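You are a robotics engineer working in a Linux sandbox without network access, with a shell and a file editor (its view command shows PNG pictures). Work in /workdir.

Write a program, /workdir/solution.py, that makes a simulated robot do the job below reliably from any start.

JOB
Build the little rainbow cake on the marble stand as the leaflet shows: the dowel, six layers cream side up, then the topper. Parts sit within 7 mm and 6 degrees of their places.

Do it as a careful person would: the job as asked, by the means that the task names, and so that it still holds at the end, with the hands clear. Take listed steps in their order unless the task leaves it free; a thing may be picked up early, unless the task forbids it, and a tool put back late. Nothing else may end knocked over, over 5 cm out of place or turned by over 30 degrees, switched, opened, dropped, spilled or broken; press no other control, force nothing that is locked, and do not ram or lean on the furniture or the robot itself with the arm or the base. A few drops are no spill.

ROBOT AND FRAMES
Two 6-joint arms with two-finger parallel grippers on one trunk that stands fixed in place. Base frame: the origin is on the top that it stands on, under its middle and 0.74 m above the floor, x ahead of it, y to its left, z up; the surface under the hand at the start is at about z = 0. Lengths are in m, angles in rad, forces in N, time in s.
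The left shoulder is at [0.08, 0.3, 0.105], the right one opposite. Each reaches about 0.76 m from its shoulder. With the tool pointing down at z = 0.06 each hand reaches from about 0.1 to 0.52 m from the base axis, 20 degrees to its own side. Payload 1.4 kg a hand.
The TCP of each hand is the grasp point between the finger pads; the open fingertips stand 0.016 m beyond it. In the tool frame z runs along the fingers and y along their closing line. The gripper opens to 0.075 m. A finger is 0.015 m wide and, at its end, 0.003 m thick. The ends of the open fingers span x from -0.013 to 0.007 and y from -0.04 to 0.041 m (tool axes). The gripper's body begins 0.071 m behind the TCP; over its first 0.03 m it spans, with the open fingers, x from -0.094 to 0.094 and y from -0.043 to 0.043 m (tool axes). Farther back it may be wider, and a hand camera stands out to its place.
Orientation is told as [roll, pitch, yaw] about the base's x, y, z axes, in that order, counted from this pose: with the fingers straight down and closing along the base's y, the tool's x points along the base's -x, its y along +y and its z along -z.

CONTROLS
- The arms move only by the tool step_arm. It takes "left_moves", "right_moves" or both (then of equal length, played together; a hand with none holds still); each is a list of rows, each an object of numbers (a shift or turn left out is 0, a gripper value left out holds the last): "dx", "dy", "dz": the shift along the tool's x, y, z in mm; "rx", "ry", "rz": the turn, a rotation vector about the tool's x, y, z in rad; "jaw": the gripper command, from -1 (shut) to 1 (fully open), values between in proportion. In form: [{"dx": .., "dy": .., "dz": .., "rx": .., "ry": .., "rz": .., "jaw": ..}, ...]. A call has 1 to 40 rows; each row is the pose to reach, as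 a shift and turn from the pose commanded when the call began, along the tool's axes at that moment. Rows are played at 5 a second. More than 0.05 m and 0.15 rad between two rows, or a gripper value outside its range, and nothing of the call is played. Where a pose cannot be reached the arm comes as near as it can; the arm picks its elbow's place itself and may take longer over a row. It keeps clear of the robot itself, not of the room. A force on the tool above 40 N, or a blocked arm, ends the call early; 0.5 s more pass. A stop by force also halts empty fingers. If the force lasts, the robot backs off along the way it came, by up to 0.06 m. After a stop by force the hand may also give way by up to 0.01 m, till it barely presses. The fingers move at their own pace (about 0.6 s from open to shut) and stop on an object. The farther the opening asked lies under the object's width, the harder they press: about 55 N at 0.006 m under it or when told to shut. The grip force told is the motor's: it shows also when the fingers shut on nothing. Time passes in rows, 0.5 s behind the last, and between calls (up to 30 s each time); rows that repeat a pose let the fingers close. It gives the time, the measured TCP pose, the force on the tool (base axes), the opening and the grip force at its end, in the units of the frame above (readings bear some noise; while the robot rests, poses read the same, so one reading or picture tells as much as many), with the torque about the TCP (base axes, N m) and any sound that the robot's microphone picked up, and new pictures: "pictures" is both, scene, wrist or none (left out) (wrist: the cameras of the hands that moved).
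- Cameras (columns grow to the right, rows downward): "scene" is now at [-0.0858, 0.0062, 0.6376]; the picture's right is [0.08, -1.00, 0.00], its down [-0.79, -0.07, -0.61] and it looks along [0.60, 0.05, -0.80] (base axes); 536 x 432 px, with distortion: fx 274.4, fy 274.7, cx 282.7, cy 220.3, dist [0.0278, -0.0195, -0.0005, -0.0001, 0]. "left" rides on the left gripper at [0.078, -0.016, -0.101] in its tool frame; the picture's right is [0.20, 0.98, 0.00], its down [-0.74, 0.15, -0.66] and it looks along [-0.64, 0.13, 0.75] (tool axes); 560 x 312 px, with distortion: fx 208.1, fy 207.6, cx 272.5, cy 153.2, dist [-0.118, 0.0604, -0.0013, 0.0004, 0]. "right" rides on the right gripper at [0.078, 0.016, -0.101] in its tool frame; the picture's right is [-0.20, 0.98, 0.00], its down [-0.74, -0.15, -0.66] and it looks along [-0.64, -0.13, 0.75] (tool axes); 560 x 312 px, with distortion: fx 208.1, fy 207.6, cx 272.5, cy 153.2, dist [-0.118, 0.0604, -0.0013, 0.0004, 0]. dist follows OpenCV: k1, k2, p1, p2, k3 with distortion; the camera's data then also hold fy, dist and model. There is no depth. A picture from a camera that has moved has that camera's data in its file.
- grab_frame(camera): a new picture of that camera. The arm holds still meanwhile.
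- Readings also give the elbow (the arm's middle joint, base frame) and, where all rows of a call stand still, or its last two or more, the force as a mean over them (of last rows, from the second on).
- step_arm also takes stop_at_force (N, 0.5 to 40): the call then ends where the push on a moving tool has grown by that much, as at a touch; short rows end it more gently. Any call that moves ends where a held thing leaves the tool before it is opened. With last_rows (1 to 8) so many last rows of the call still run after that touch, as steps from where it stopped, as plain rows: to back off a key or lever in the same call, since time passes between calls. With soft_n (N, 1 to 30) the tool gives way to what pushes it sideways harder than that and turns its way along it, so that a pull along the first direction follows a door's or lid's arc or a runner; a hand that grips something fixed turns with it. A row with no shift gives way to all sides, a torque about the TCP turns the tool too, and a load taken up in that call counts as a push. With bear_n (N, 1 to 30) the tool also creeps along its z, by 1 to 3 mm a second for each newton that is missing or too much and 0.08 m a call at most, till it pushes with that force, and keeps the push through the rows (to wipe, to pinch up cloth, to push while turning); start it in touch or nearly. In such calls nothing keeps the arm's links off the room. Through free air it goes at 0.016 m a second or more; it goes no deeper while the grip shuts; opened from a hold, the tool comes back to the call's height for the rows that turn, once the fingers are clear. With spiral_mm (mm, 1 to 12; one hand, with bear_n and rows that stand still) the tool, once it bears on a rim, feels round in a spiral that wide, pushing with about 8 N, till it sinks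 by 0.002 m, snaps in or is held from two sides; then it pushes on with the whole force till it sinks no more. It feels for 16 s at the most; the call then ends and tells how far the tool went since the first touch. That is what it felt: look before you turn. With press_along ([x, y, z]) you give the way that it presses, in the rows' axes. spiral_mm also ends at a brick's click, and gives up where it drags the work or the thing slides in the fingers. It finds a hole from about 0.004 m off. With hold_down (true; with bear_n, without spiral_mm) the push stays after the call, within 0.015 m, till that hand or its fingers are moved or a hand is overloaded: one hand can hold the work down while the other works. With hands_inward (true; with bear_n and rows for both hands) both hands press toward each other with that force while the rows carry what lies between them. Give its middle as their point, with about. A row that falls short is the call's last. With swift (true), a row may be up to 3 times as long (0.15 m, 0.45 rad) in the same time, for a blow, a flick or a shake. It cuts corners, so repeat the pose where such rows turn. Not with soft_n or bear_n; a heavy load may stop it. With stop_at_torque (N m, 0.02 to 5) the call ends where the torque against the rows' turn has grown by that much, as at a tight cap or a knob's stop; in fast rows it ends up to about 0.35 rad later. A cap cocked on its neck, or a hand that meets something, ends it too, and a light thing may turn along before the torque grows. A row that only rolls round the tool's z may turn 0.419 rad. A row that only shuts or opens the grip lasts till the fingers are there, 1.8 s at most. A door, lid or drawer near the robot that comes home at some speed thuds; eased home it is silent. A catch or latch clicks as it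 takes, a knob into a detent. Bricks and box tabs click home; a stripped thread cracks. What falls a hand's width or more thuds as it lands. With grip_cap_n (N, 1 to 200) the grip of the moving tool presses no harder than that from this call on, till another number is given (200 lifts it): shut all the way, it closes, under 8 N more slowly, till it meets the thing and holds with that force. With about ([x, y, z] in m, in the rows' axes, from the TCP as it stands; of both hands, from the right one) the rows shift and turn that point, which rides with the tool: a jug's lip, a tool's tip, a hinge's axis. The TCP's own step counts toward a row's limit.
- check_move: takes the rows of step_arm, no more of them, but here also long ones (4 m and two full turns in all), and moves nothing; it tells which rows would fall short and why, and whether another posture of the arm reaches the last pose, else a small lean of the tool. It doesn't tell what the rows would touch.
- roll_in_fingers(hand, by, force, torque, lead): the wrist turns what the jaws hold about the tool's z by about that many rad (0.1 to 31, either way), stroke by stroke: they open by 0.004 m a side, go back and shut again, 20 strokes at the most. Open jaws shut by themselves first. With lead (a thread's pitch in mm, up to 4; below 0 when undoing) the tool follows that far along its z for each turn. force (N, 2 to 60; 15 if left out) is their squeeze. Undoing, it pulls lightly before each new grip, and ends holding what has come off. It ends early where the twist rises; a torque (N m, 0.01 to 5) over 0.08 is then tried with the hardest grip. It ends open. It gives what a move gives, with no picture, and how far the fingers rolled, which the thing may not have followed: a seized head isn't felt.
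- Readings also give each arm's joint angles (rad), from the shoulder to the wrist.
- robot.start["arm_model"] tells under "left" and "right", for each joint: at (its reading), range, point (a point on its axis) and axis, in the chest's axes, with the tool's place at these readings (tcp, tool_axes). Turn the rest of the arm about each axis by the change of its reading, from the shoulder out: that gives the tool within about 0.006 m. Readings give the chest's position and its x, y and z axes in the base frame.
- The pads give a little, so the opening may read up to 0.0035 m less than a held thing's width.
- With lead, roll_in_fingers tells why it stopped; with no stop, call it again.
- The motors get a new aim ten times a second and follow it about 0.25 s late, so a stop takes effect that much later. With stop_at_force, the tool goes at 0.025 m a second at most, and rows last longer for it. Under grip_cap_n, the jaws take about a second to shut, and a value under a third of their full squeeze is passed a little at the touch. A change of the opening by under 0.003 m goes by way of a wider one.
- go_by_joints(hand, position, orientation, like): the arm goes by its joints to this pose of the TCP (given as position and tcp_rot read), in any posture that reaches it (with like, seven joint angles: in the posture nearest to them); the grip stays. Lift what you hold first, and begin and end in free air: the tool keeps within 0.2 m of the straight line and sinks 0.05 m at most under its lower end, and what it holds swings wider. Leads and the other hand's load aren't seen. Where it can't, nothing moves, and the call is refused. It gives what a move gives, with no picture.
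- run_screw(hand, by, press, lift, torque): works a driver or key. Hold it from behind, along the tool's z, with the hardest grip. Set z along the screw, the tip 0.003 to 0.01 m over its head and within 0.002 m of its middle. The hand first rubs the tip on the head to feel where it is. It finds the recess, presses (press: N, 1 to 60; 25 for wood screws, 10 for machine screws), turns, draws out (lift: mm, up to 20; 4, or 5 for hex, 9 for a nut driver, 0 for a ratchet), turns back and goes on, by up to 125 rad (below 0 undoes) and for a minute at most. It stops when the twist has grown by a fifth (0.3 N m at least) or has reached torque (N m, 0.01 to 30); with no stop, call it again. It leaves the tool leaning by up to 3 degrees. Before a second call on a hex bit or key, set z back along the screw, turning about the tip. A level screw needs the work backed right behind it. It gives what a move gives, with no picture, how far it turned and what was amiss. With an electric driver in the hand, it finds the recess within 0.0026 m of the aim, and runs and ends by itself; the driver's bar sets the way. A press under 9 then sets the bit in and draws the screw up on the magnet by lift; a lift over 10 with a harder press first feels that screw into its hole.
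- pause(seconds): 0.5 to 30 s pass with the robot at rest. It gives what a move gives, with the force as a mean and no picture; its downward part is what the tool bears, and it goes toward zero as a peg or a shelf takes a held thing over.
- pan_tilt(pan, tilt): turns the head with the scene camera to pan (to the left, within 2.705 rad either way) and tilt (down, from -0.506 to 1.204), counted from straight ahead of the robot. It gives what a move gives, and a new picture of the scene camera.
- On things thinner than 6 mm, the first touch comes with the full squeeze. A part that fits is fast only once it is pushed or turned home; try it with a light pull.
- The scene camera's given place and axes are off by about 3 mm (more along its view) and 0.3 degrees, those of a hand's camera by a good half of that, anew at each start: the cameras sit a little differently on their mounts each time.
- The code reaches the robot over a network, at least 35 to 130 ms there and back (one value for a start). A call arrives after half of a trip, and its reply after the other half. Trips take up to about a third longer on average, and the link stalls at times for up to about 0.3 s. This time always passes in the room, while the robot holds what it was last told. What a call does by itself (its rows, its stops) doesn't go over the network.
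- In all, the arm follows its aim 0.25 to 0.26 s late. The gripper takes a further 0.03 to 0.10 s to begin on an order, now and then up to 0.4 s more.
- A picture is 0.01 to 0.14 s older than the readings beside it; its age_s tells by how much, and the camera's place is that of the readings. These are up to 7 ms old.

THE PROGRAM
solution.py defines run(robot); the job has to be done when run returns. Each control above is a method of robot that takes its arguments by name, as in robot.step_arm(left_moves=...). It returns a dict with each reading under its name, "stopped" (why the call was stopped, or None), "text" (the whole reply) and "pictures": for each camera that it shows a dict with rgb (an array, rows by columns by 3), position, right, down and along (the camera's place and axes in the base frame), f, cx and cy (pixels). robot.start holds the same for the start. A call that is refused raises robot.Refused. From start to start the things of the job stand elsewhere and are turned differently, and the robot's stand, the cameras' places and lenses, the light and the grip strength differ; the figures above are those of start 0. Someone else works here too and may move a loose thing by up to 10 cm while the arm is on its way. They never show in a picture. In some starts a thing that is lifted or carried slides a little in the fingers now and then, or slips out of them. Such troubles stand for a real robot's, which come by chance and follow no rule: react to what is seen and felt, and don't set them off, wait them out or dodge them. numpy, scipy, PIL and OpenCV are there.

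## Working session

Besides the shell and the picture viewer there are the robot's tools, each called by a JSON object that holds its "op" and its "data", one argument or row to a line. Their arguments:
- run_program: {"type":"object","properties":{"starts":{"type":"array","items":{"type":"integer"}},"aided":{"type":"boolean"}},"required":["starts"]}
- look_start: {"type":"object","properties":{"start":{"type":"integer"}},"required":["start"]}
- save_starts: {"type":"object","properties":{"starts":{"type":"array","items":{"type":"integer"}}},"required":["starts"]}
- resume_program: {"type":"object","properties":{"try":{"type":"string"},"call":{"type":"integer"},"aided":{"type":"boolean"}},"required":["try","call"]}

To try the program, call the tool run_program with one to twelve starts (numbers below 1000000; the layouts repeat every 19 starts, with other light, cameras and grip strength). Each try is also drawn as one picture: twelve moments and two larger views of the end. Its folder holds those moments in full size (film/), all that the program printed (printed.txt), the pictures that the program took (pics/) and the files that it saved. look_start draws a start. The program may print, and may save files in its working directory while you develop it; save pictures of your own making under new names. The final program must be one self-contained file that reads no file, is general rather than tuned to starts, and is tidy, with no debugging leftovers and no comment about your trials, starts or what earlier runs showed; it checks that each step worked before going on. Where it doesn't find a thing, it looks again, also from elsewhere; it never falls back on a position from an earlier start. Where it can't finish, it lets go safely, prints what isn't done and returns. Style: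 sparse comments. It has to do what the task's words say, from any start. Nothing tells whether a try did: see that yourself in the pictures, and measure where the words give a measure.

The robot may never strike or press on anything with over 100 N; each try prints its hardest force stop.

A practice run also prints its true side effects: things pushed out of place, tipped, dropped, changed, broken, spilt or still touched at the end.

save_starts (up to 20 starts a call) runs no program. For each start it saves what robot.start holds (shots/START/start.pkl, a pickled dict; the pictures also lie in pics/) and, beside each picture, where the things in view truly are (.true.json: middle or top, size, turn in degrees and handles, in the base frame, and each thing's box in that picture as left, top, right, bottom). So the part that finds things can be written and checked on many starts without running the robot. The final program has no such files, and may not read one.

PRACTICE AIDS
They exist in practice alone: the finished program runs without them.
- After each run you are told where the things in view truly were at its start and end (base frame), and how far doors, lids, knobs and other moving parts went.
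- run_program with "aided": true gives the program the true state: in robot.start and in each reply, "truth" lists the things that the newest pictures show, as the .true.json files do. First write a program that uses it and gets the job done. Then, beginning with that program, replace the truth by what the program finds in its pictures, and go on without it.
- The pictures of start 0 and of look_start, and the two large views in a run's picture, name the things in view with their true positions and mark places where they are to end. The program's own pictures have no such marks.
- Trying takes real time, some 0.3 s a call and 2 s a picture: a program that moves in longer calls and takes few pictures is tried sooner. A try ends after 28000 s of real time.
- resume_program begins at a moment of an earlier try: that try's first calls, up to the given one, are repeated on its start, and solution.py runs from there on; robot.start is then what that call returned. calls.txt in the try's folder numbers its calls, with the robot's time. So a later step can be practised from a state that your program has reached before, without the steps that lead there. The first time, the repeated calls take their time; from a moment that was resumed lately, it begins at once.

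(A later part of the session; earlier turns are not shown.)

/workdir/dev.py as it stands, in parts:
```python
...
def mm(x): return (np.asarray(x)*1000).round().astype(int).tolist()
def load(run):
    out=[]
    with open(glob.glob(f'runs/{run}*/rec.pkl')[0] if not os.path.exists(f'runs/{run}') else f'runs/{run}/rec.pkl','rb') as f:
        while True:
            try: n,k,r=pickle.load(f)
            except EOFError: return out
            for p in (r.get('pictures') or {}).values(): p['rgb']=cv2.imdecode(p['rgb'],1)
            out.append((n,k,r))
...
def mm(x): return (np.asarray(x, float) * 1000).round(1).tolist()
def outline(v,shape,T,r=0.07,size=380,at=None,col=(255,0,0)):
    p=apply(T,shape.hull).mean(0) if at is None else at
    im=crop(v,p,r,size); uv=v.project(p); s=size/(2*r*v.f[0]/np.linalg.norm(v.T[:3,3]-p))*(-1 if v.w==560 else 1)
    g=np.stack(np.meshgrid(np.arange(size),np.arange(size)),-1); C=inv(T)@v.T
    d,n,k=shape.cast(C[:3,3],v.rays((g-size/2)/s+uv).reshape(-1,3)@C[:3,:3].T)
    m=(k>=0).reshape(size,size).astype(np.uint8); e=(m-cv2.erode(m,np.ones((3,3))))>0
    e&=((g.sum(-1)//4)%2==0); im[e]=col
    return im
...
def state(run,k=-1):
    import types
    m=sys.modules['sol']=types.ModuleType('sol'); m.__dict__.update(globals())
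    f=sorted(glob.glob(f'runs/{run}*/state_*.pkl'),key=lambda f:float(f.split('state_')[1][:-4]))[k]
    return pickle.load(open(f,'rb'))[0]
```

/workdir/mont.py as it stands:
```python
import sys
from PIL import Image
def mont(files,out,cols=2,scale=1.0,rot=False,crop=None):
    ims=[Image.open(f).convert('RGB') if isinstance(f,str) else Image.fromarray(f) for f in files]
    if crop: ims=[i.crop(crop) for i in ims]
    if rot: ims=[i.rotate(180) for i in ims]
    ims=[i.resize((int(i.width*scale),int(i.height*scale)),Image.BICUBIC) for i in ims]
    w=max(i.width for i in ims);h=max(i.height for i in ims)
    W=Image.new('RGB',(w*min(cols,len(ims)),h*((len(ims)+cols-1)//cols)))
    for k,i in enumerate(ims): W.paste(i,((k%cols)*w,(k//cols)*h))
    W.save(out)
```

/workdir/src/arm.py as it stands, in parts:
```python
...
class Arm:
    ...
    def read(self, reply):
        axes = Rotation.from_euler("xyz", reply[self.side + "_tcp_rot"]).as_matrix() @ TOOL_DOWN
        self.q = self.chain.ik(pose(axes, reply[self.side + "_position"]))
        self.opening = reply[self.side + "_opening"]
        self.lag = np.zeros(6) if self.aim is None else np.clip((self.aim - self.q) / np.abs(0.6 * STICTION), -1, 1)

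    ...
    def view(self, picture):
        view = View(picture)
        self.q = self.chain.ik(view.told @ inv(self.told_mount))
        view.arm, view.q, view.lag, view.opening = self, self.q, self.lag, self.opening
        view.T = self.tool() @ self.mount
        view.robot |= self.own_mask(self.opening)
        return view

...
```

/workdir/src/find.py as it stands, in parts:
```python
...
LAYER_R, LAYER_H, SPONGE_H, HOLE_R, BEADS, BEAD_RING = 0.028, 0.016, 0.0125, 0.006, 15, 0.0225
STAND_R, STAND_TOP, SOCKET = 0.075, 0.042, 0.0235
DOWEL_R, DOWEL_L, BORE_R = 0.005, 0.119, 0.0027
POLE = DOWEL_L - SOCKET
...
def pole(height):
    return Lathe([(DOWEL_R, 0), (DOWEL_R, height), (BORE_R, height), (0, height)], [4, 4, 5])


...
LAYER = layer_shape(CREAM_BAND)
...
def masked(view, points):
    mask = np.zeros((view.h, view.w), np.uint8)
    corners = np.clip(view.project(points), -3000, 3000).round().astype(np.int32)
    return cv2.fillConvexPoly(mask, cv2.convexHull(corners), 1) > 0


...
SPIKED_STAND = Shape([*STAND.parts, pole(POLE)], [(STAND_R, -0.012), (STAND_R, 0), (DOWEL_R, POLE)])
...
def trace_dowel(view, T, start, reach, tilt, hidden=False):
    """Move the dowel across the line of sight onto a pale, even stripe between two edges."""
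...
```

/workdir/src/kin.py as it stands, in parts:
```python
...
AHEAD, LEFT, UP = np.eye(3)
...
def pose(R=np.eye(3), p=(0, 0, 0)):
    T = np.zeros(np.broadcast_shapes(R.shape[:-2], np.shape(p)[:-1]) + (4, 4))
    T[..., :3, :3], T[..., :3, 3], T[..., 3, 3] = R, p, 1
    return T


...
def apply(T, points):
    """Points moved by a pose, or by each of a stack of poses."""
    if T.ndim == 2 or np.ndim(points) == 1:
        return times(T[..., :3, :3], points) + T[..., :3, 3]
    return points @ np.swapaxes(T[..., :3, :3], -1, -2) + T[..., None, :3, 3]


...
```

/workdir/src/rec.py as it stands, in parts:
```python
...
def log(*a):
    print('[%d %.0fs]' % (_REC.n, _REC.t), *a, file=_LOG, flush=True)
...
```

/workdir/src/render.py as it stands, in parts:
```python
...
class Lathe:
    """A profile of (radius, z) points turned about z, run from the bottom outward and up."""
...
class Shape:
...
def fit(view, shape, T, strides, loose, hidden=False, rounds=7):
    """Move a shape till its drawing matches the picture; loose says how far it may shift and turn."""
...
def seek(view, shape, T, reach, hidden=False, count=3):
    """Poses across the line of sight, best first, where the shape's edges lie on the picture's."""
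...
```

```bash
cd /workdir; cat > lg.sh <<'EOF'
#!/bin/bash
sed 's/np\.[a-z]*[0-9]*//g; s/array//g; s/, /,/g' runs/$1*/log.txt | cut -c1-${2:-210}
EOF
chmod +x lg.sh; ./lg.sh 013
```

```text
[3 4s] stock ([340.0,-32.5,4.0],(0.5)) (([0.53 ,0.245,0.002]),(1.880143)) (([ 0.395 ,-0.0475, 0.042 ]),(0.34782672))
[3 4s] new place of orange [212.0,180.0,8.2]
[3 4s] new place of yellow [441.9,-346.7,8.0]
[3 4s] new place of red [180.8,-25.6,8.0]
[3 4s] new place of green [420.9,271.0,8.3]
[3 4s] new place of blue [613.1,-234.0,0.0]
[3 4s] new place of purple [364.8,133.0,8.1]
[3 4s] new place of brown [255.8,-301.0,8.2]
[3 4s] new place of pink [350.6,-298.3,8.0]
[3 4s] search dowel ([452.5,-200.0,14.0],[0.0,0.0,1000.0]) ('TRUE',[451,-205,74],0,-89.0)
[3 4s] topper guess [312.9,-207.2,4.5] 260
[3 4s] search topper ([310.6,-206.0,8.0],[0.0,0.0,1000.0]) ('TRUE',[313,-211,39],0,-53.0)
[12 18s] choose dowel right 0.01 lean 0.58 width 10.0 q [ 0.258   0.1544  1.8635  0.5221  1.5848 -0.0803]
[14 30s] spot ([449.5,-204.2,14.0],[-1.1,5.9,1000.0],(0.95)) was [452.5,-200.0,14.0] ('TRUE',[451,-205,74],0,-89.0)
[14 30s] choose dowel right -0.69 lean 0.58 width 10.0 q [ 0.2509  0.1378  1.8781  0.5237  1.584  -0.0878]
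[16 38s] at grasp [447.2,-198.7,13.1] [0.3,-2.0,1000.0] 1.25 off [3.7,2.5,-1.0] lag [-0.7,0.4,-5.8,2.9,-2.4,-1.5]
[18 43s] at grasp [447.2,-198.4,13.1] [0.3,-2.0,1000.0] 1.25 off [0.0,1.1,0.2] lag [0.7,0.4,-6.8,2.0,-0.7,1.0]
[19 44s] opening 9.0
[20 46s] seat cost 0.0 layover inf
[20 46s] viewpoint left 824 [-0.2,0.24,0.24,0.5,0.3] room 45.4 cos 0.04
[23 51s]    right held [391.2,-47.0,87.9] [1.0,-11.6,999.9] 0.52 mouth [392.2,-44.8,42.2] [0.0,-0.0,1000.0] 0.89
[24 51s]    left held [395.7,-47.6,84.3] [-2.4,-13.8,999.9] 0.51 mouth [395.0,-46.5,38.6] [0.1,0.0,1000.0] 0.95
[24 51s]    resid -1.5
[24 51s] offset [0.7,-1.2,45.7] miss [-0.6,-2.2] axis [-2.4,-13.7] upright [0.1,0.1] mouth [390.5,-45.8,44.7] ('TRUE',[395,-55,147],0,-67.0) 
[26 57s]    right held [389.4,-46.1,52.3] [7.7,29.5,999.5] 0.21 mouth [391.9,-46.9,44.7] [0.0,0.0,1000.0] 0.87
[27 57s]    left held [393.4,-46.5,45.9] [17.7,36.0,999.2] 0.45 mouth [395.6,-47.4,38.4] [0.1,0.1,1000.0] 0.97
[27 57s]    resid -0.2
[27 57s] offset [-2.2,0.9,7.6] miss [-3.0,0.3] axis [18.2,35.4] upright [0.1,0.1] mouth [391.6,-47.0,45.0] ('TRUE',[393,-50,109],2,-67.0) 
[29 62s]    right held [390.5,-44.9,49.2] [19.9,18.3,999.6] 0.22 mouth [391.9,-45.8,44.6] [0.0,-0.0,1000.0] 0.91
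[30 62s]    left held [395.5,-46.2,42.9] [19.9,18.3,999.6] 0.48 mouth [395.7,-47.9,38.4] [0.0,0.0,1000.0] 0.86
[30 62s]    resid -0.9
[30 62s] offset [-0.2,1.5,4.5] miss [-0.6,1.2] axis [19.9,18.3] upright [0.0,-0.0] mouth [390.7,-46.5,46.0] ('TRUE',[395,-50,106],1,-68.0) 
[31 64s] sunk to 10.8 lag [-1.3,18.2,-6.2,6.9,-4.5,-1.4]
[32 67s] lowered [-0.7,-0.2,-0.4] beyond 5.0
[35 70s]    below 0.69 trace 0.77 [0.2,0.1,0.0]
[35 70s] confirm left [2.8,-2.8,-0.0] ('TRUE',[395,-52,78],0,-68.0)
[35 70s] CHECKPOINT
[35 70s] choose purple left 0.55 lean 0.58 width 56.0 q [ 0.5063  0.0374  2.27    0.2406  1.5248 -0.0721]
[37 72s] spot ([361.2,131.3,10.1],[4.3,-2.1,1000.0],(0.89)) was [364.8,132.9,8.1] ('TRUE',[364,126,17],0,31.0)
[37 72s] choose purple left -0.14 lean 0.58 width 56.0 q [0.5497 0.0231 2.2745 0.2502 1.6374 0.0991]
[39 81s] at grasp [363.8,130.9,10.2] [-26.1,9.5,999.6] 0.87 off [-1.1,-0.0,-0.4] lag [-0.1,-0.2,-5.8,5.3,-2.0,0.6]
[40 82s] opening 54.8
[41 84s] seat cost 0.6 layover inf
[41 84s] viewpoint right 144 [0.8,0.24,0.36,-0.5,0.05] room 39.9 cos -0.54
[44 89s]    below 0.66 trace 0.19 [0.2,0.2,-0.0]
[44 89s]    left held [396.9,-39.5,177.3] [-26.1,5.2,999.6] 0.89 mouth [403.2,-50.7,141.6] [8.2,17.8,999.8] 0.66
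[45 89s]    below 0.43 trace 0.37 [-0.4,0.1,0.0]
[45 89s]    right held [398.7,-19.8,162.9] [-24.0,-29.2,999.3] 0.83 mouth [394.5,-51.4,138.9] [-0.0,-4.4,1000.0] 0.43
[45 89s]    resid -3.6
[45 89s] offset [0.5,5.6,34.2] miss [4.4,1.5] axis [-20.0,0.0] upright [3.7,21.4] mouth [396.5,-45.1,147.3] ('TRUE',[393,-45,176],1,10.0) ('TRUE',[395,-52,78],0,-68.0)
[47 95s]    below 0.56 trace 0.21 [-0.4,-0.4,0.0]
[47 95s]    left held [397.2,-41.2,151.9] [-3.7,20.7,999.8] 0.89 mouth [397.3,-47.1,144.7] [-5.1,1.5,1000.0] 0.56
[48 95s]    below 0.42 trace 0.28 [-0.0,0.0,-0.0]
[48 95s] TROUBLE purple the right hand does not see it in the fingers
[48 95s] CHECKPOINT
[52 106s] stock ([340.0,-35.0,4.0],(0.49)) (([0.53 ,0.245,0.002]),(1.882531)) (([ 0.395 ,-0.0475, 0.042 ]),(0.25306046))
[52 106s] seat cost 0.91 layover inf
[52 106s] viewpoint right 144 [0.8,0.24,0.36,-0.5,0.05] room 40.2 cos -0.54
[55 115s]    below 0.57 trace 0.27 [-0.2,-0.3,0.0]
[55 115s]    left held [384.4,-36.2,168.1] [22.1,-9.0,999.7] 0.89 mouth [395.6,-46.4,144.3] [-9.4,10.7,999.9] 0.57
[56 115s]    below 0.45 trace 0.3 [-0.3,0.0,0.0]
[56 115s]    right held [383.5,-32.2,159.1] [47.3,-63.3,996.9] 0.85 mouth [394.7,-51.8,138.4] [10.0,-5.5,999.9] 0.45
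[56 115s]    resid 0.8
[56 115s] offset [-12.4,11.3,23.9] miss [-10.1,8.8] axis [52.2,-33.6] upright [10.0,-5.2] mouth [396.8,-47.4,143.4] ('TRUE',[384,-43,168],2,8.0) ('TRUE',[395,-52,78],0,-68.0)
[58 121s]    below 0.54 trace 0.33 [-0.2,-0.3,0.0]
[58 121s]    left held [397.5,-43.9,155.3] [-34.0,41.7,998.6] 0.89 mouth [398.5,-48.2,143.8] [0.6,5.1,1000.0] 0.54
[59 121s]    below 0.41 trace 0.27 [-0.7,0.1,0.0]
[59 121s]    right held [396.5,-38.4,145.9] [-43.1,-18.3,998.9] 0.79 mouth [394.6,-50.4,135.9] [-1.7,-7.6,1000.0] 0.41
[59 121s]    resid -2.9
[59 121s] offset [0.7,2.8,13.7] miss [1.8,1.6] axis [-35.7,43.1] upright [0.1,5.6] mouth [396.8,-46.7,144.8] ('TRUE',[395,-49,155],2,8.0) ('TRUE',[395,-52,78],0,-68.0)
[61 126s]    below 0.55 trace 0.19 [-0.1,-0.2,0.0]
[61 126s]    left held [393.9,-46.8,146.8] [6.6,-19.0,999.8] 0.89 mouth [397.4,-46.8,145.7] [4.0,10.2,999.9] 0.55
[62 126s]    below 0.39 trace 0.23 [-0.9,0.1,0.0]
[62 126s]    right held [392.1,-40.0,135.5] [38.0,-76.1,996.4] 0.85 mouth [394.7,-46.6,130.7] [-3.9,-3.6,1000.0] 0.39
[62 126s]    resid -5.9
[62 126s] offset [-3.4,-0.1,7.6] miss [-2.9,-0.6] axis [42.6,-47.0] upright [-1.5,14.4] mouth [397.4,-46.7,145.8] ('TRUE',[392,-53,146],2,9.0) ('TRUE',[395,-53,78],0,-68.0)
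[64 132s]    below 0.51 trace 0.26 [-0.1,-0.1,0.0]
[64 132s]    left held [398.4,-44.1,150.2] [-41.8,44.8,998.1] 0.89 mouth [398.9,-49.5,139.4] [-20.0,20.1,999.6] 0.51
[65 132s]    below 0.44 trace 0.28 [-0.3,0.0,-0.0]
[65 132s]    right held [396.9,-38.8,141.6] [-35.8,-25.9,999.0] 0.86 mouth [395.2,-45.0,129.5] [0.3,0.5,1000.0] 0.44
[65 132s]    resid -3.2
[65 132s] offset [1.4,3.8,13.1] miss [2.3,2.8] axis [-28.7,33.3] upright [0.5,1.9] mouth [397.0,-47.9,140.6] ('TRUE',[396,-49,151],2,8.0) ('TRUE',[395,-53,78],0,-68.0)
[67 138s]    below 0.55 trace 0.21 [-0.4,-0.5,0.0]
[67 138s]    left held [396.4,-50.3,146.2] [-22.0,-0.8,999.8] 0.89 mouth [397.5,-48.4,145.6] [-0.3,7.1,1000.0] 0.55
[68 138s]    below 0.46 trace 0.18 [-1.1,0.1,-0.0]
[68 138s]    right held [395.3,-42.6,134.6] [-7.6,-40.6,999.1] 0.85 mouth [395.7,-36.6,127.7] [-20.1,-5.6,999.8] 0.46
[68 138s]    resid -5.2
[68 138s] offset [0.0,-2.7,5.6] miss [0.4,-3.1] axis [-4.2,-14.8] upright [-17.0,20.0] mouth [396.4,-47.6,146.2] ('TRUE',[394,-55,145],1,8.0) ('TRUE',[395,-53,78],0,-67.0)
[70 143s]    below 0.55 trace 0.13 [-0.3,-0.5,0.0]
[70 143s]    left held [394.2,-49.8,146.1] [-12.0,-7.1,999.9] 0.89 mouth [397.6,-47.5,145.8] [1.0,4.0,1000.0] 0.55
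[71 143s]    below 0.41 trace 0.22 [-1.5,0.2,-0.0]
[71 143s]    right held [392.6,-42.8,134.6] [-2.4,-39.8,999.2] 0.86 mouth [396.1,-33.7,123.9] [-17.5,-9.8,999.8] 0.41
[71 143s]    resid -7.5
[71 143s] offset [-2.6,-2.9,8.0] miss [-2.0,-3.5] axis [0.6,-16.5] upright [-14.4,15.4] mouth [396.9,-46.9,146.2] ('TRUE',[392,-56,145],1,9.0) ('TRUE',[395,-53,78],0,-67.0)
[73 149s]    below 0.56 trace 0.07 [-0.1,-0.2,0.0]
[73 149s] TROUBLE purple the left hand does not see its place
[73 149s] CHECKPOINT
[77 159s] stock ([340.0,-35.0,4.0],(0.49)) (([0.53 ,0.245,0.002]),(1.8799368)) (([ 0.395 ,-0.0475, 0.042 ]),(0.26252428))
[77 159s] seat cost 1.18 layover inf
[77 159s] viewpoint right 144 [0.6,0.24,0.36,-0.5,0.05] room 34.2 cos -0.36
[80 169s]    below 0.54 trace 0.22 [-0.1,-0.1,0.0]
[80 169s]    left held [388.0,-38.9,166.3] [-0.0,3.3,1000.0] 0.89 mouth [397.0,-46.2,144.6] [-2.8,13.9,999.9] 0.54
[81 169s]    below 0.54 trace 0.29 [-0.4,0.1,0.0]
[81 169s]    right held [384.4,-43.9,157.8] [35.4,56.4,997.8] 0.75 mouth [395.7,-41.1,134.0] [4.2,8.4,1000.0] 0.54
[81 169s]    resid 0.7
[81 169s] offset [-7.8,6.4,20.0] miss [-6.0,4.5] axis [11.7,-6.1] upright [4.1,8.4] mouth [395.8,-45.3,145.4] ('TRUE',[386,-46,166],1,8.0) ('TRUE',[395,-53,78],0,-67.0)
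[83 175s]    below 0.51 trace 0.28 [-0.3,-0.4,0.0]
[83 175s]    left held [391.9,-45.7,147.6] [10.0,-19.7,999.8] 0.88 mouth [397.6,-47.0,146.0] [2.1,-2.7,1000.0] 0.51
[84 175s]    below 0.44 trace 0.21 [-2.1,0.8,-0.0]
[84 175s]    right held [389.6,-41.5,135.8] [24.1,21.8,999.5] 0.81 mouth [397.9,-34.1,123.8] [-14.1,-6.5,999.9] 0.44
[84 175s]    resid -6.3
[84 175s] offset [-5.2,1.0,8.3] miss [-4.6,0.4] axis [8.8,-18.8] upright [-9.5,5.9] mouth [397.2,-46.7,146.3] ('TRUE',[390,-52,147],2,9.0) ('TRUE',[395,-53,78],0,-67.0)
[86 180s]    below 0.51 trace 0.05 [-0.2,-0.2,0.0]
[86 180s] TROUBLE purple the left hand does not see its place
[86 180s] CHECKPOINT
[86 180s] Traceback (most recent call last):
  File "solution.py",line 1800,in add
    if self.place(part,planner):
       ~~~~~~~~~~^^^^^^^^^^^^^^^
  File "solution.py",line 1751,in place
    T,up = self.engage(part)
            ~~~~~~~~~~~^^^^^^
  File "solution.py",line 1712,in engage
    now,mouth = self.sight(part,0.01 if attempt else 0.03)
                 ~~~~~~~~~~^^^^^^^^^^^^^^^^^^^^^^^^^^^^^^^^^
  File "solution.py",line 1686,in sight
    raise Trouble(f"the {a.side} hand does not see its place")
sol.Trouble: the left hand does not see its place

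During handling of the above exception,another exception occurred:

Traceback (most recent call last):
  File "solution.py",line 1865,in run
    else: _run(Recorder(robot))
          ~~~~^^^^^^^^^^^^^^^^^
  File "solution.py",line 1828,in run
    Baker(robot).build()
    ~~~~~~~~~~~~~~~~~~^^
  File "solution.py",line 1815,in build
    if not self.add(part):
           ~~~~~~~~^^^^^^
  File "solution.py",line 1806,in add
    trouble_hook(self)
    ~~~~~~~~~~~~^^^^^^
  File "solution.py",line 1890,in trouble_hook
    if _TROUBLES[0] >= _MAXT: raise RuntimeError('too many troubles')
                              ^^^^^^^^^^^^^^^^^^^^^^^^^^^^^^^^^^^^^^^
RuntimeError: too many troubles

[86 180s] real 442 cpu 34
```

```bash
cd /workdir && cat > pv.py <<'EOF'
from dev import *
run=sys.argv[1]; R=load(run); ims=[]
for n in sys.argv[2:]:
    r=R[int(n)][2]; p=list(r['pictures'].values())[0]['rgb']; im=np.ascontiguousarray(p[::-1,::-1] if p.shape[1]==560 else p)
    cv2.putText(im,n,(5,18),0,.6,(255,255,0),2); ims.append(im)
mont(ims,'v/a.png',2 if len(ims)<5 else 3,1.6 if len(ims)<5 else 1.15)
EOF
python3 pv.py 013_start8 44 45 47 48
```

```text
(no output)
```

View /workdir/v/a.png

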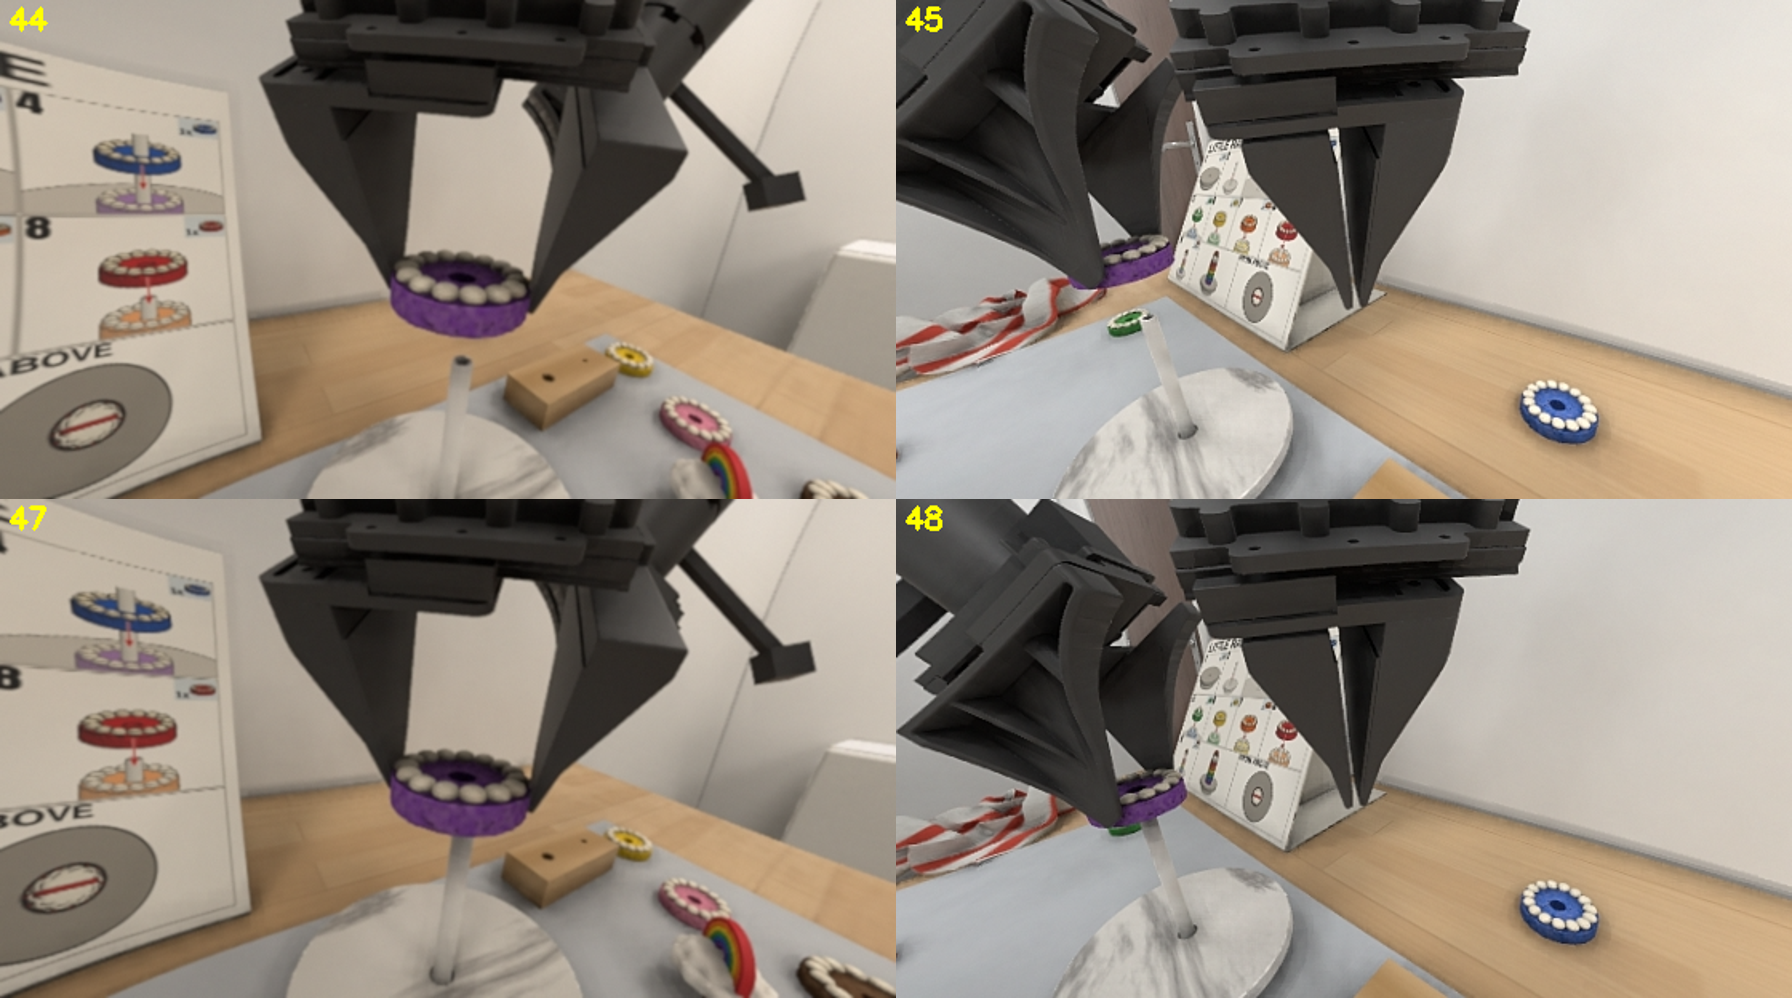

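```bash
cd /workdir && cat >> dev.py <<'EOF'
def views_of(run,k=0):
    b=state(run,k); R=load(run); out={}
    for n,(name,kw,r) in enumerate(R):
        if 'left_position' in r:
            for a in b.arms: a.aim=None; a.read(r)
        if name=='grab_frame':
            a=b.arms[kw['camera']=='right']; out[n]=a.view(r['pictures'][a.side])
    return b,out
EOF
cat > t31.py <<'EOF'
from dev import *
b,V=views_of('013_start8',1); ims=[]
near=np.array([.395,-.0514,.139])
for n in (35,44,45,47,48,62):
    v=V[n]; T=pose(p=near-POLE*UP); g=seek(v,SPIKED_STAND,T,.02)[0]
    f=fit(v,SPIKED_STAND,g.T,(2,1),(0.006,0.004),False,4); f2=fit(v,SPIKED_STAND,g.T,(2,1),(0.01,0.03),False,12)
    print(n,mm(g.p),mm(f.p),mm(f.axis),f.match,mm(f2.p),mm(f2.axis),f2.match)
    ims.append(outline(v,SPIKED_STAND,f.T,.12,600))
mont(ims,'v/a.png',3,1)
EOF
python3 t31.py
```

```text
35 [398.7, -48.4, 40.3] [400.0, -50.6, 40.3] [4.0, -5.4, 1000.0] 0.6909757 [399.7, -50.1, 40.4] [4.2, -6.0, 1000.0] 0.692911
44 [399.5, -51.0, 46.2] [402.5, -55.1, 43.4] [8.8, 11.5, 999.9] 0.6616315 [401.9, -55.0, 43.6] [14.1, 14.3, 999.8] 0.6420594
45 [394.2, -51.0, 43.9] [393.3, -50.8, 42.6] [8.6, -4.9, 1000.0] 0.42704222 [391.8, -52.1, 43.3] [23.4, -5.8, 999.7] 0.45516652
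47 [400.7, -49.8, 46.6] [398.9, -49.3, 47.5] [-14.4, 25.7, 999.6] 0.5166571 [406.1, -56.2, 36.4] [-51.6, 77.7, 995.6] 0.5024275
48 [393.3, -50.6, 44.2] [394.8, -46.8, 37.0] [-3.5, -12.1, 999.9] 0.36991698 [394.1, -45.0, 29.3] [18.6, 50.0, 998.6] 0.51255834
62 [392.1, -50.8, 43.8] [392.9, -48.1, 38.1] [4.9, -5.9, 1000.0] 0.38922268 [393.1, -43.4, 26.0] [21.9, 69.8, 997.3] 0.5458315
```

View /workdir/v/a.png

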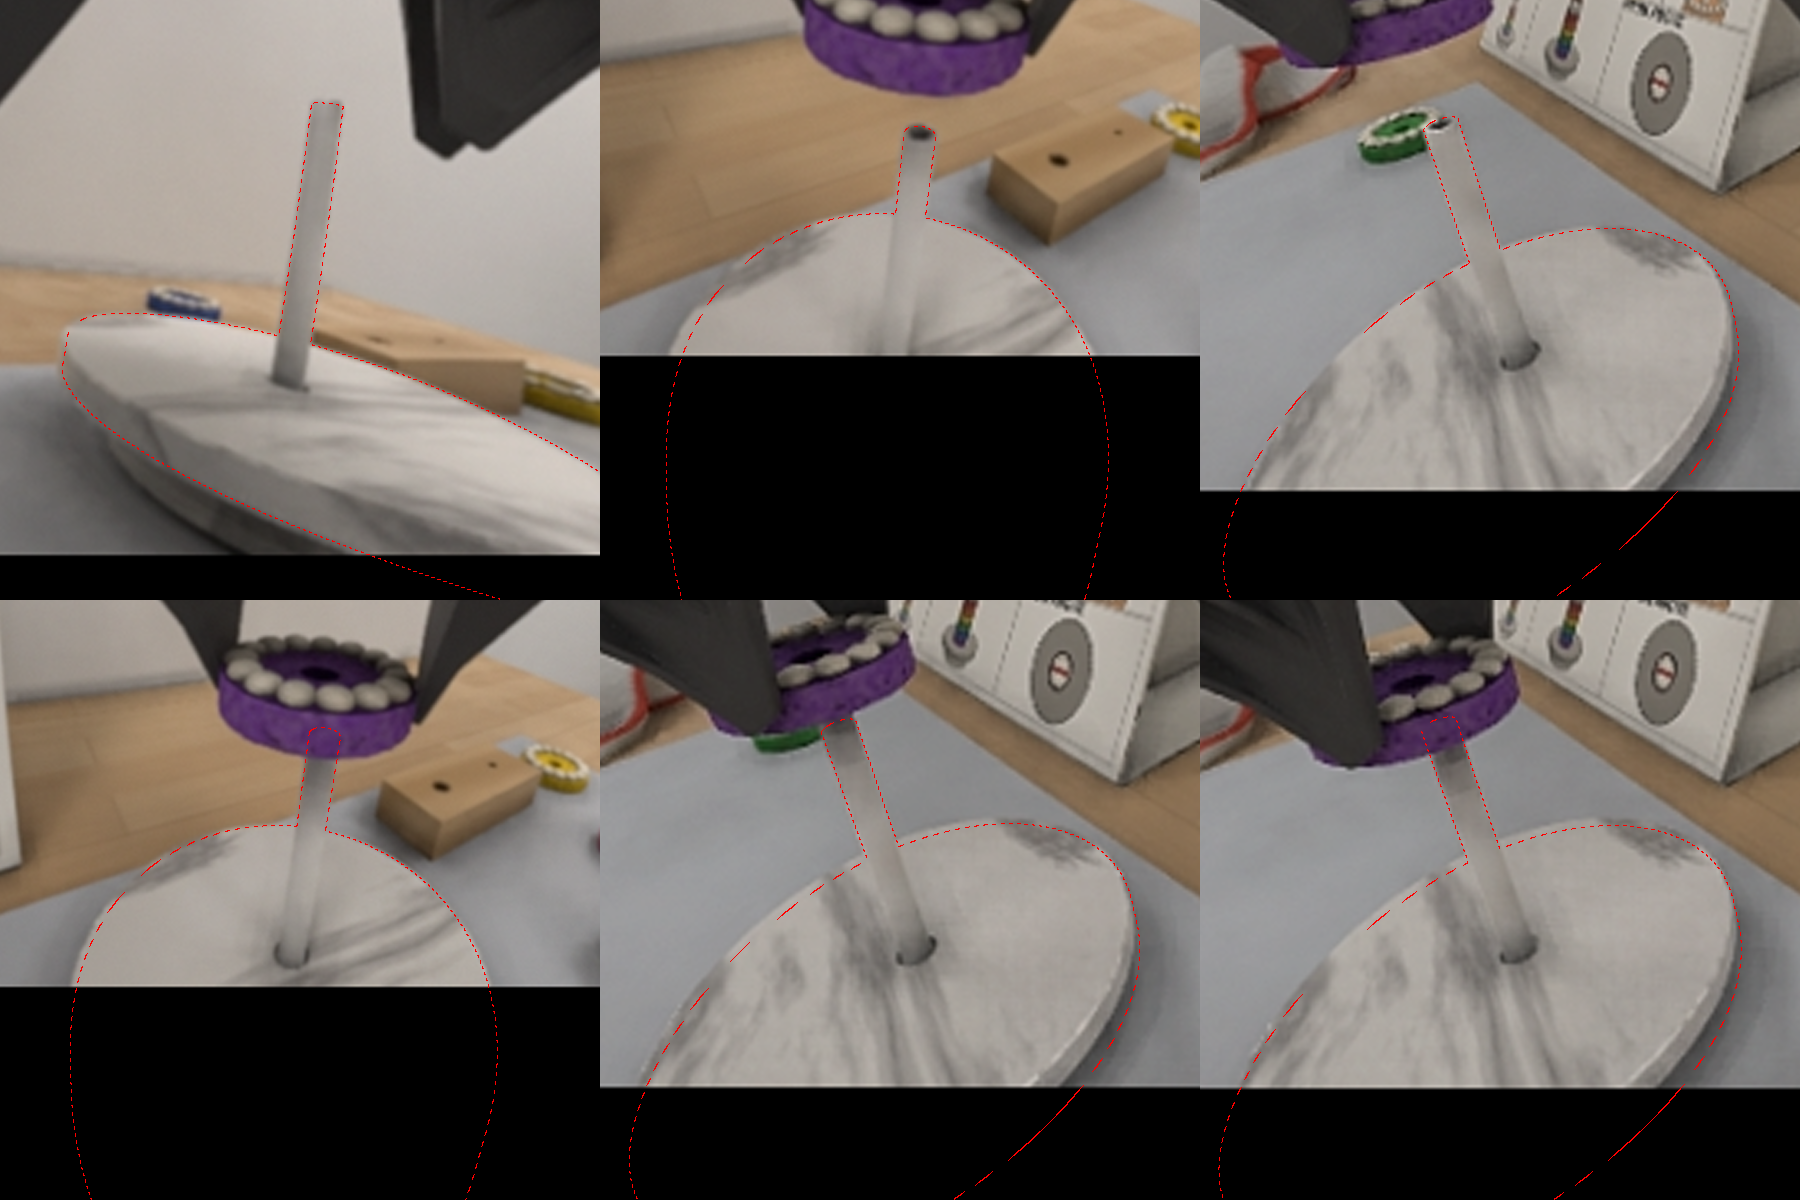

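```bash
cd /workdir && cat > t31.py <<'EOF'
from dev import *
import re
b,V=views_of('013_start8',1); ims=[]
near=np.array([.395,-.0514,.139]); held={}
for l in open('runs/013_start8/log.txt'):
    m=re.match(r'\[(\d+) .* held (\[.*?\])',l)
    if m: held[int(m[1])]=np.array(eval(m[2]))/1000
for th in (.012,.0095,.007):
  S=Shape([Lathe([(STAND_R, -th), (STAND_R, 0), (HOLE_R, 0), (0, 0)], [0, 0, 1]), pole(POLE)], [(STAND_R, -th), (STAND_R, 0), (DOWEL_R, POLE)]); print(th)
  for n in (35,44,47,61,70,45,59,62,71,84):
    v=V[n]; T=pose(p=near-POLE*UP); hid=n in held and ndimage.binary_dilation(masked(v,LAYER.hull+held[n]),iterations=3)
    g=seek(v,S,T,.02,hid)[0]
    f=fit(v,S,g.T,(2,1),(0.003,0.004),hid,4); top=f.T@pose(p=POLE*UP); tr=trace_dowel(v,top@pose(p=-DOWEL_L*UP),SOCKET,.002,.03,hid)
    print(n,mm(g.p+POLE*UP),round(g.match,2),mm(top[:3,3]),mm(f.axis[:2]),round(f.match,2),'trace',round(tr.match,2),mm(apply(tr.T,DOWEL_L*UP)-top[:3,3]))
EOF
python3 t31.py
```

```text
0.012
35 [398.7, -48.4, 135.8] 0.45 [400.3, -51.0, 135.8] [4.4, -5.5] 0.69 trace 0.77 [0.2, 0.1, -0.0]
44 [399.5, -51.0, 141.7] 0.25 [402.1, -52.9, 140.1] [8.9, 11.9] 0.66 trace 0.18 [0.2, 0.2, -0.0]
47 [400.7, -49.8, 142.1] 0.26 [398.5, -46.9, 146.0] [9.5, 11.5] 0.6 trace 0.3 [-0.3, -0.4, 0.0]
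61 [400.6, -49.8, 142.3] 0.25 [398.2, -46.9, 146.3] [9.6, 9.8] 0.57 trace 0.26 [-0.1, -0.1, 0.0]
70 [400.4, -49.7, 142.3] 0.24 [398.7, -46.9, 146.3] [12.6, 8.7] 0.58 trace 0.24 [-0.2, -0.3, 0.0]
45 [394.2, -51.0, 139.4] 0.25 [394.2, -51.2, 138.0] [8.1, -4.6] 0.43 trace 0.38 [-0.1, 0.0, 0.0]
59 [392.9, -51.2, 139.0] 0.26 [394.1, -47.5, 132.9] [3.1, -7.2] 0.4 trace 0.27 [-0.7, 0.1, 0.0]
62 [392.5, -50.3, 140.1] 0.27 [393.1, -49.9, 135.0] [3.8, -11.7] 0.37 trace 0.29 [0.1, -0.0, -0.0]
71 [393.3, -50.7, 139.8] 0.26 [393.5, -48.6, 133.5] [1.2, -14.3] 0.37 trace 0.25 [-0.1, 0.0, -0.0]
84 [391.4, -49.5, 139.7] 0.27 [393.5, -49.6, 137.4] [10.9, -7.3] 0.28 trace 0.21 [-1.5, 0.6, 0.0]
0.0095
35 [398.7, -48.4, 135.8] 0.44 [399.3, -48.9, 136.2] [5.1, -3.9] 0.7 trace 0.77 [-0.1, -0.1, 0.0]
44 [399.5, -51.0, 141.7] 0.25 [403.1, -53.8, 139.2] [9.0, 11.6] 0.66 trace 0.18 [0.2, 0.2, -0.0]
47 [400.6, -49.8, 142.1] 0.26 [398.4, -46.9, 146.0] [9.3, 11.6] 0.6 trace 0.3 [-0.3, -0.4, 0.0]
61 [400.6, -49.8, 142.3] 0.25 [398.2, -46.9, 146.3] [9.6, 9.9] 0.57 trace 0.26 [-0.1, -0.1, 0.0]
70 [400.4, -49.7, 142.3] 0.24 [398.7, -46.9, 146.3] [12.6, 8.7] 0.58 trace 0.24 [-0.2, -0.3, 0.0]
45 [393.3, -50.6, 139.7] 0.26 [394.2, -51.7, 138.8] [8.4, -6.2] 0.4 trace 0.38 [-0.3, 0.0, 0.0]
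59 [393.3, -50.7, 139.8] 0.26 [394.0, -48.4, 133.6] [3.4, -9.1] 0.4 trace 0.27 [-0.7, 0.1, 0.0]
62 [392.5, -50.3, 140.1] 0.28 [393.5, -47.3, 131.2] [-3.2, -11.2] 0.42 trace 0.29 [-0.0, 0.0, -0.0]
71 [393.3, -50.7, 139.7] 0.26 [393.2, -49.3, 133.9] [1.5, -14.1] 0.39 trace 0.27 [-0.1, 0.0, -0.0]
84 [391.4, -49.5, 139.7] 0.29 [394.7, -42.9, 134.2] [-0.1, 0.1] 0.53 trace 0.22 [-0.5, 0.2, -0.0]
0.007
35 [398.8, -48.4, 135.9] 0.42 [400.1, -50.8, 135.8] [3.5, -5.6] 0.71 trace 0.77 [0.2, 0.2, 0.0]
44 [399.5, -51.0, 141.7] 0.25 [403.1, -53.8, 139.1] [9.1, 11.5] 0.66 trace 0.18 [0.2, 0.2, -0.0]
47 [400.6, -49.8, 142.1] 0.26 [398.5, -46.9, 146.0] [9.3, 11.5] 0.6 trace 0.3 [-0.3, -0.4, 0.0]
61 [400.6, -49.8, 142.3] 0.25 [398.2, -46.9, 146.3] [9.6, 9.8] 0.57 trace 0.26 [-0.1, -0.1, 0.0]
70 [400.4, -49.7, 142.3] 0.24 [398.7, -46.9, 146.3] [12.5, 8.8] 0.57 trace 0.24 [-0.2, -0.3, 0.0]
45 [393.3, -50.6, 139.7] 0.27 [394.6, -48.9, 137.8] [6.7, 1.8] 0.39 trace 0.37 [-0.3, 0.0, 0.0]
59 [393.3, -50.7, 139.7] 0.27 [394.0, -48.5, 133.6] [2.5, -8.1] 0.42 trace 0.27 [-0.8, 0.1, 0.0]
62 [392.1, -50.8, 139.3] 0.29 [393.4, -46.7, 130.2] [-3.9, -7.7] 0.46 trace 0.28 [0.2, -0.0, -0.0]
71 [393.3, -50.7, 139.7] 0.27 [393.4, -49.3, 133.6] [0.6, -14.5] 0.4 trace 0.24 [0.1, -0.0, -0.0]
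84 [391.4, -49.5, 139.7] 0.29 [394.3, -45.2, 135.8] [4.7, -2.4] 0.5 trace 0.22 [-0.7, 0.3, 0.0]
```

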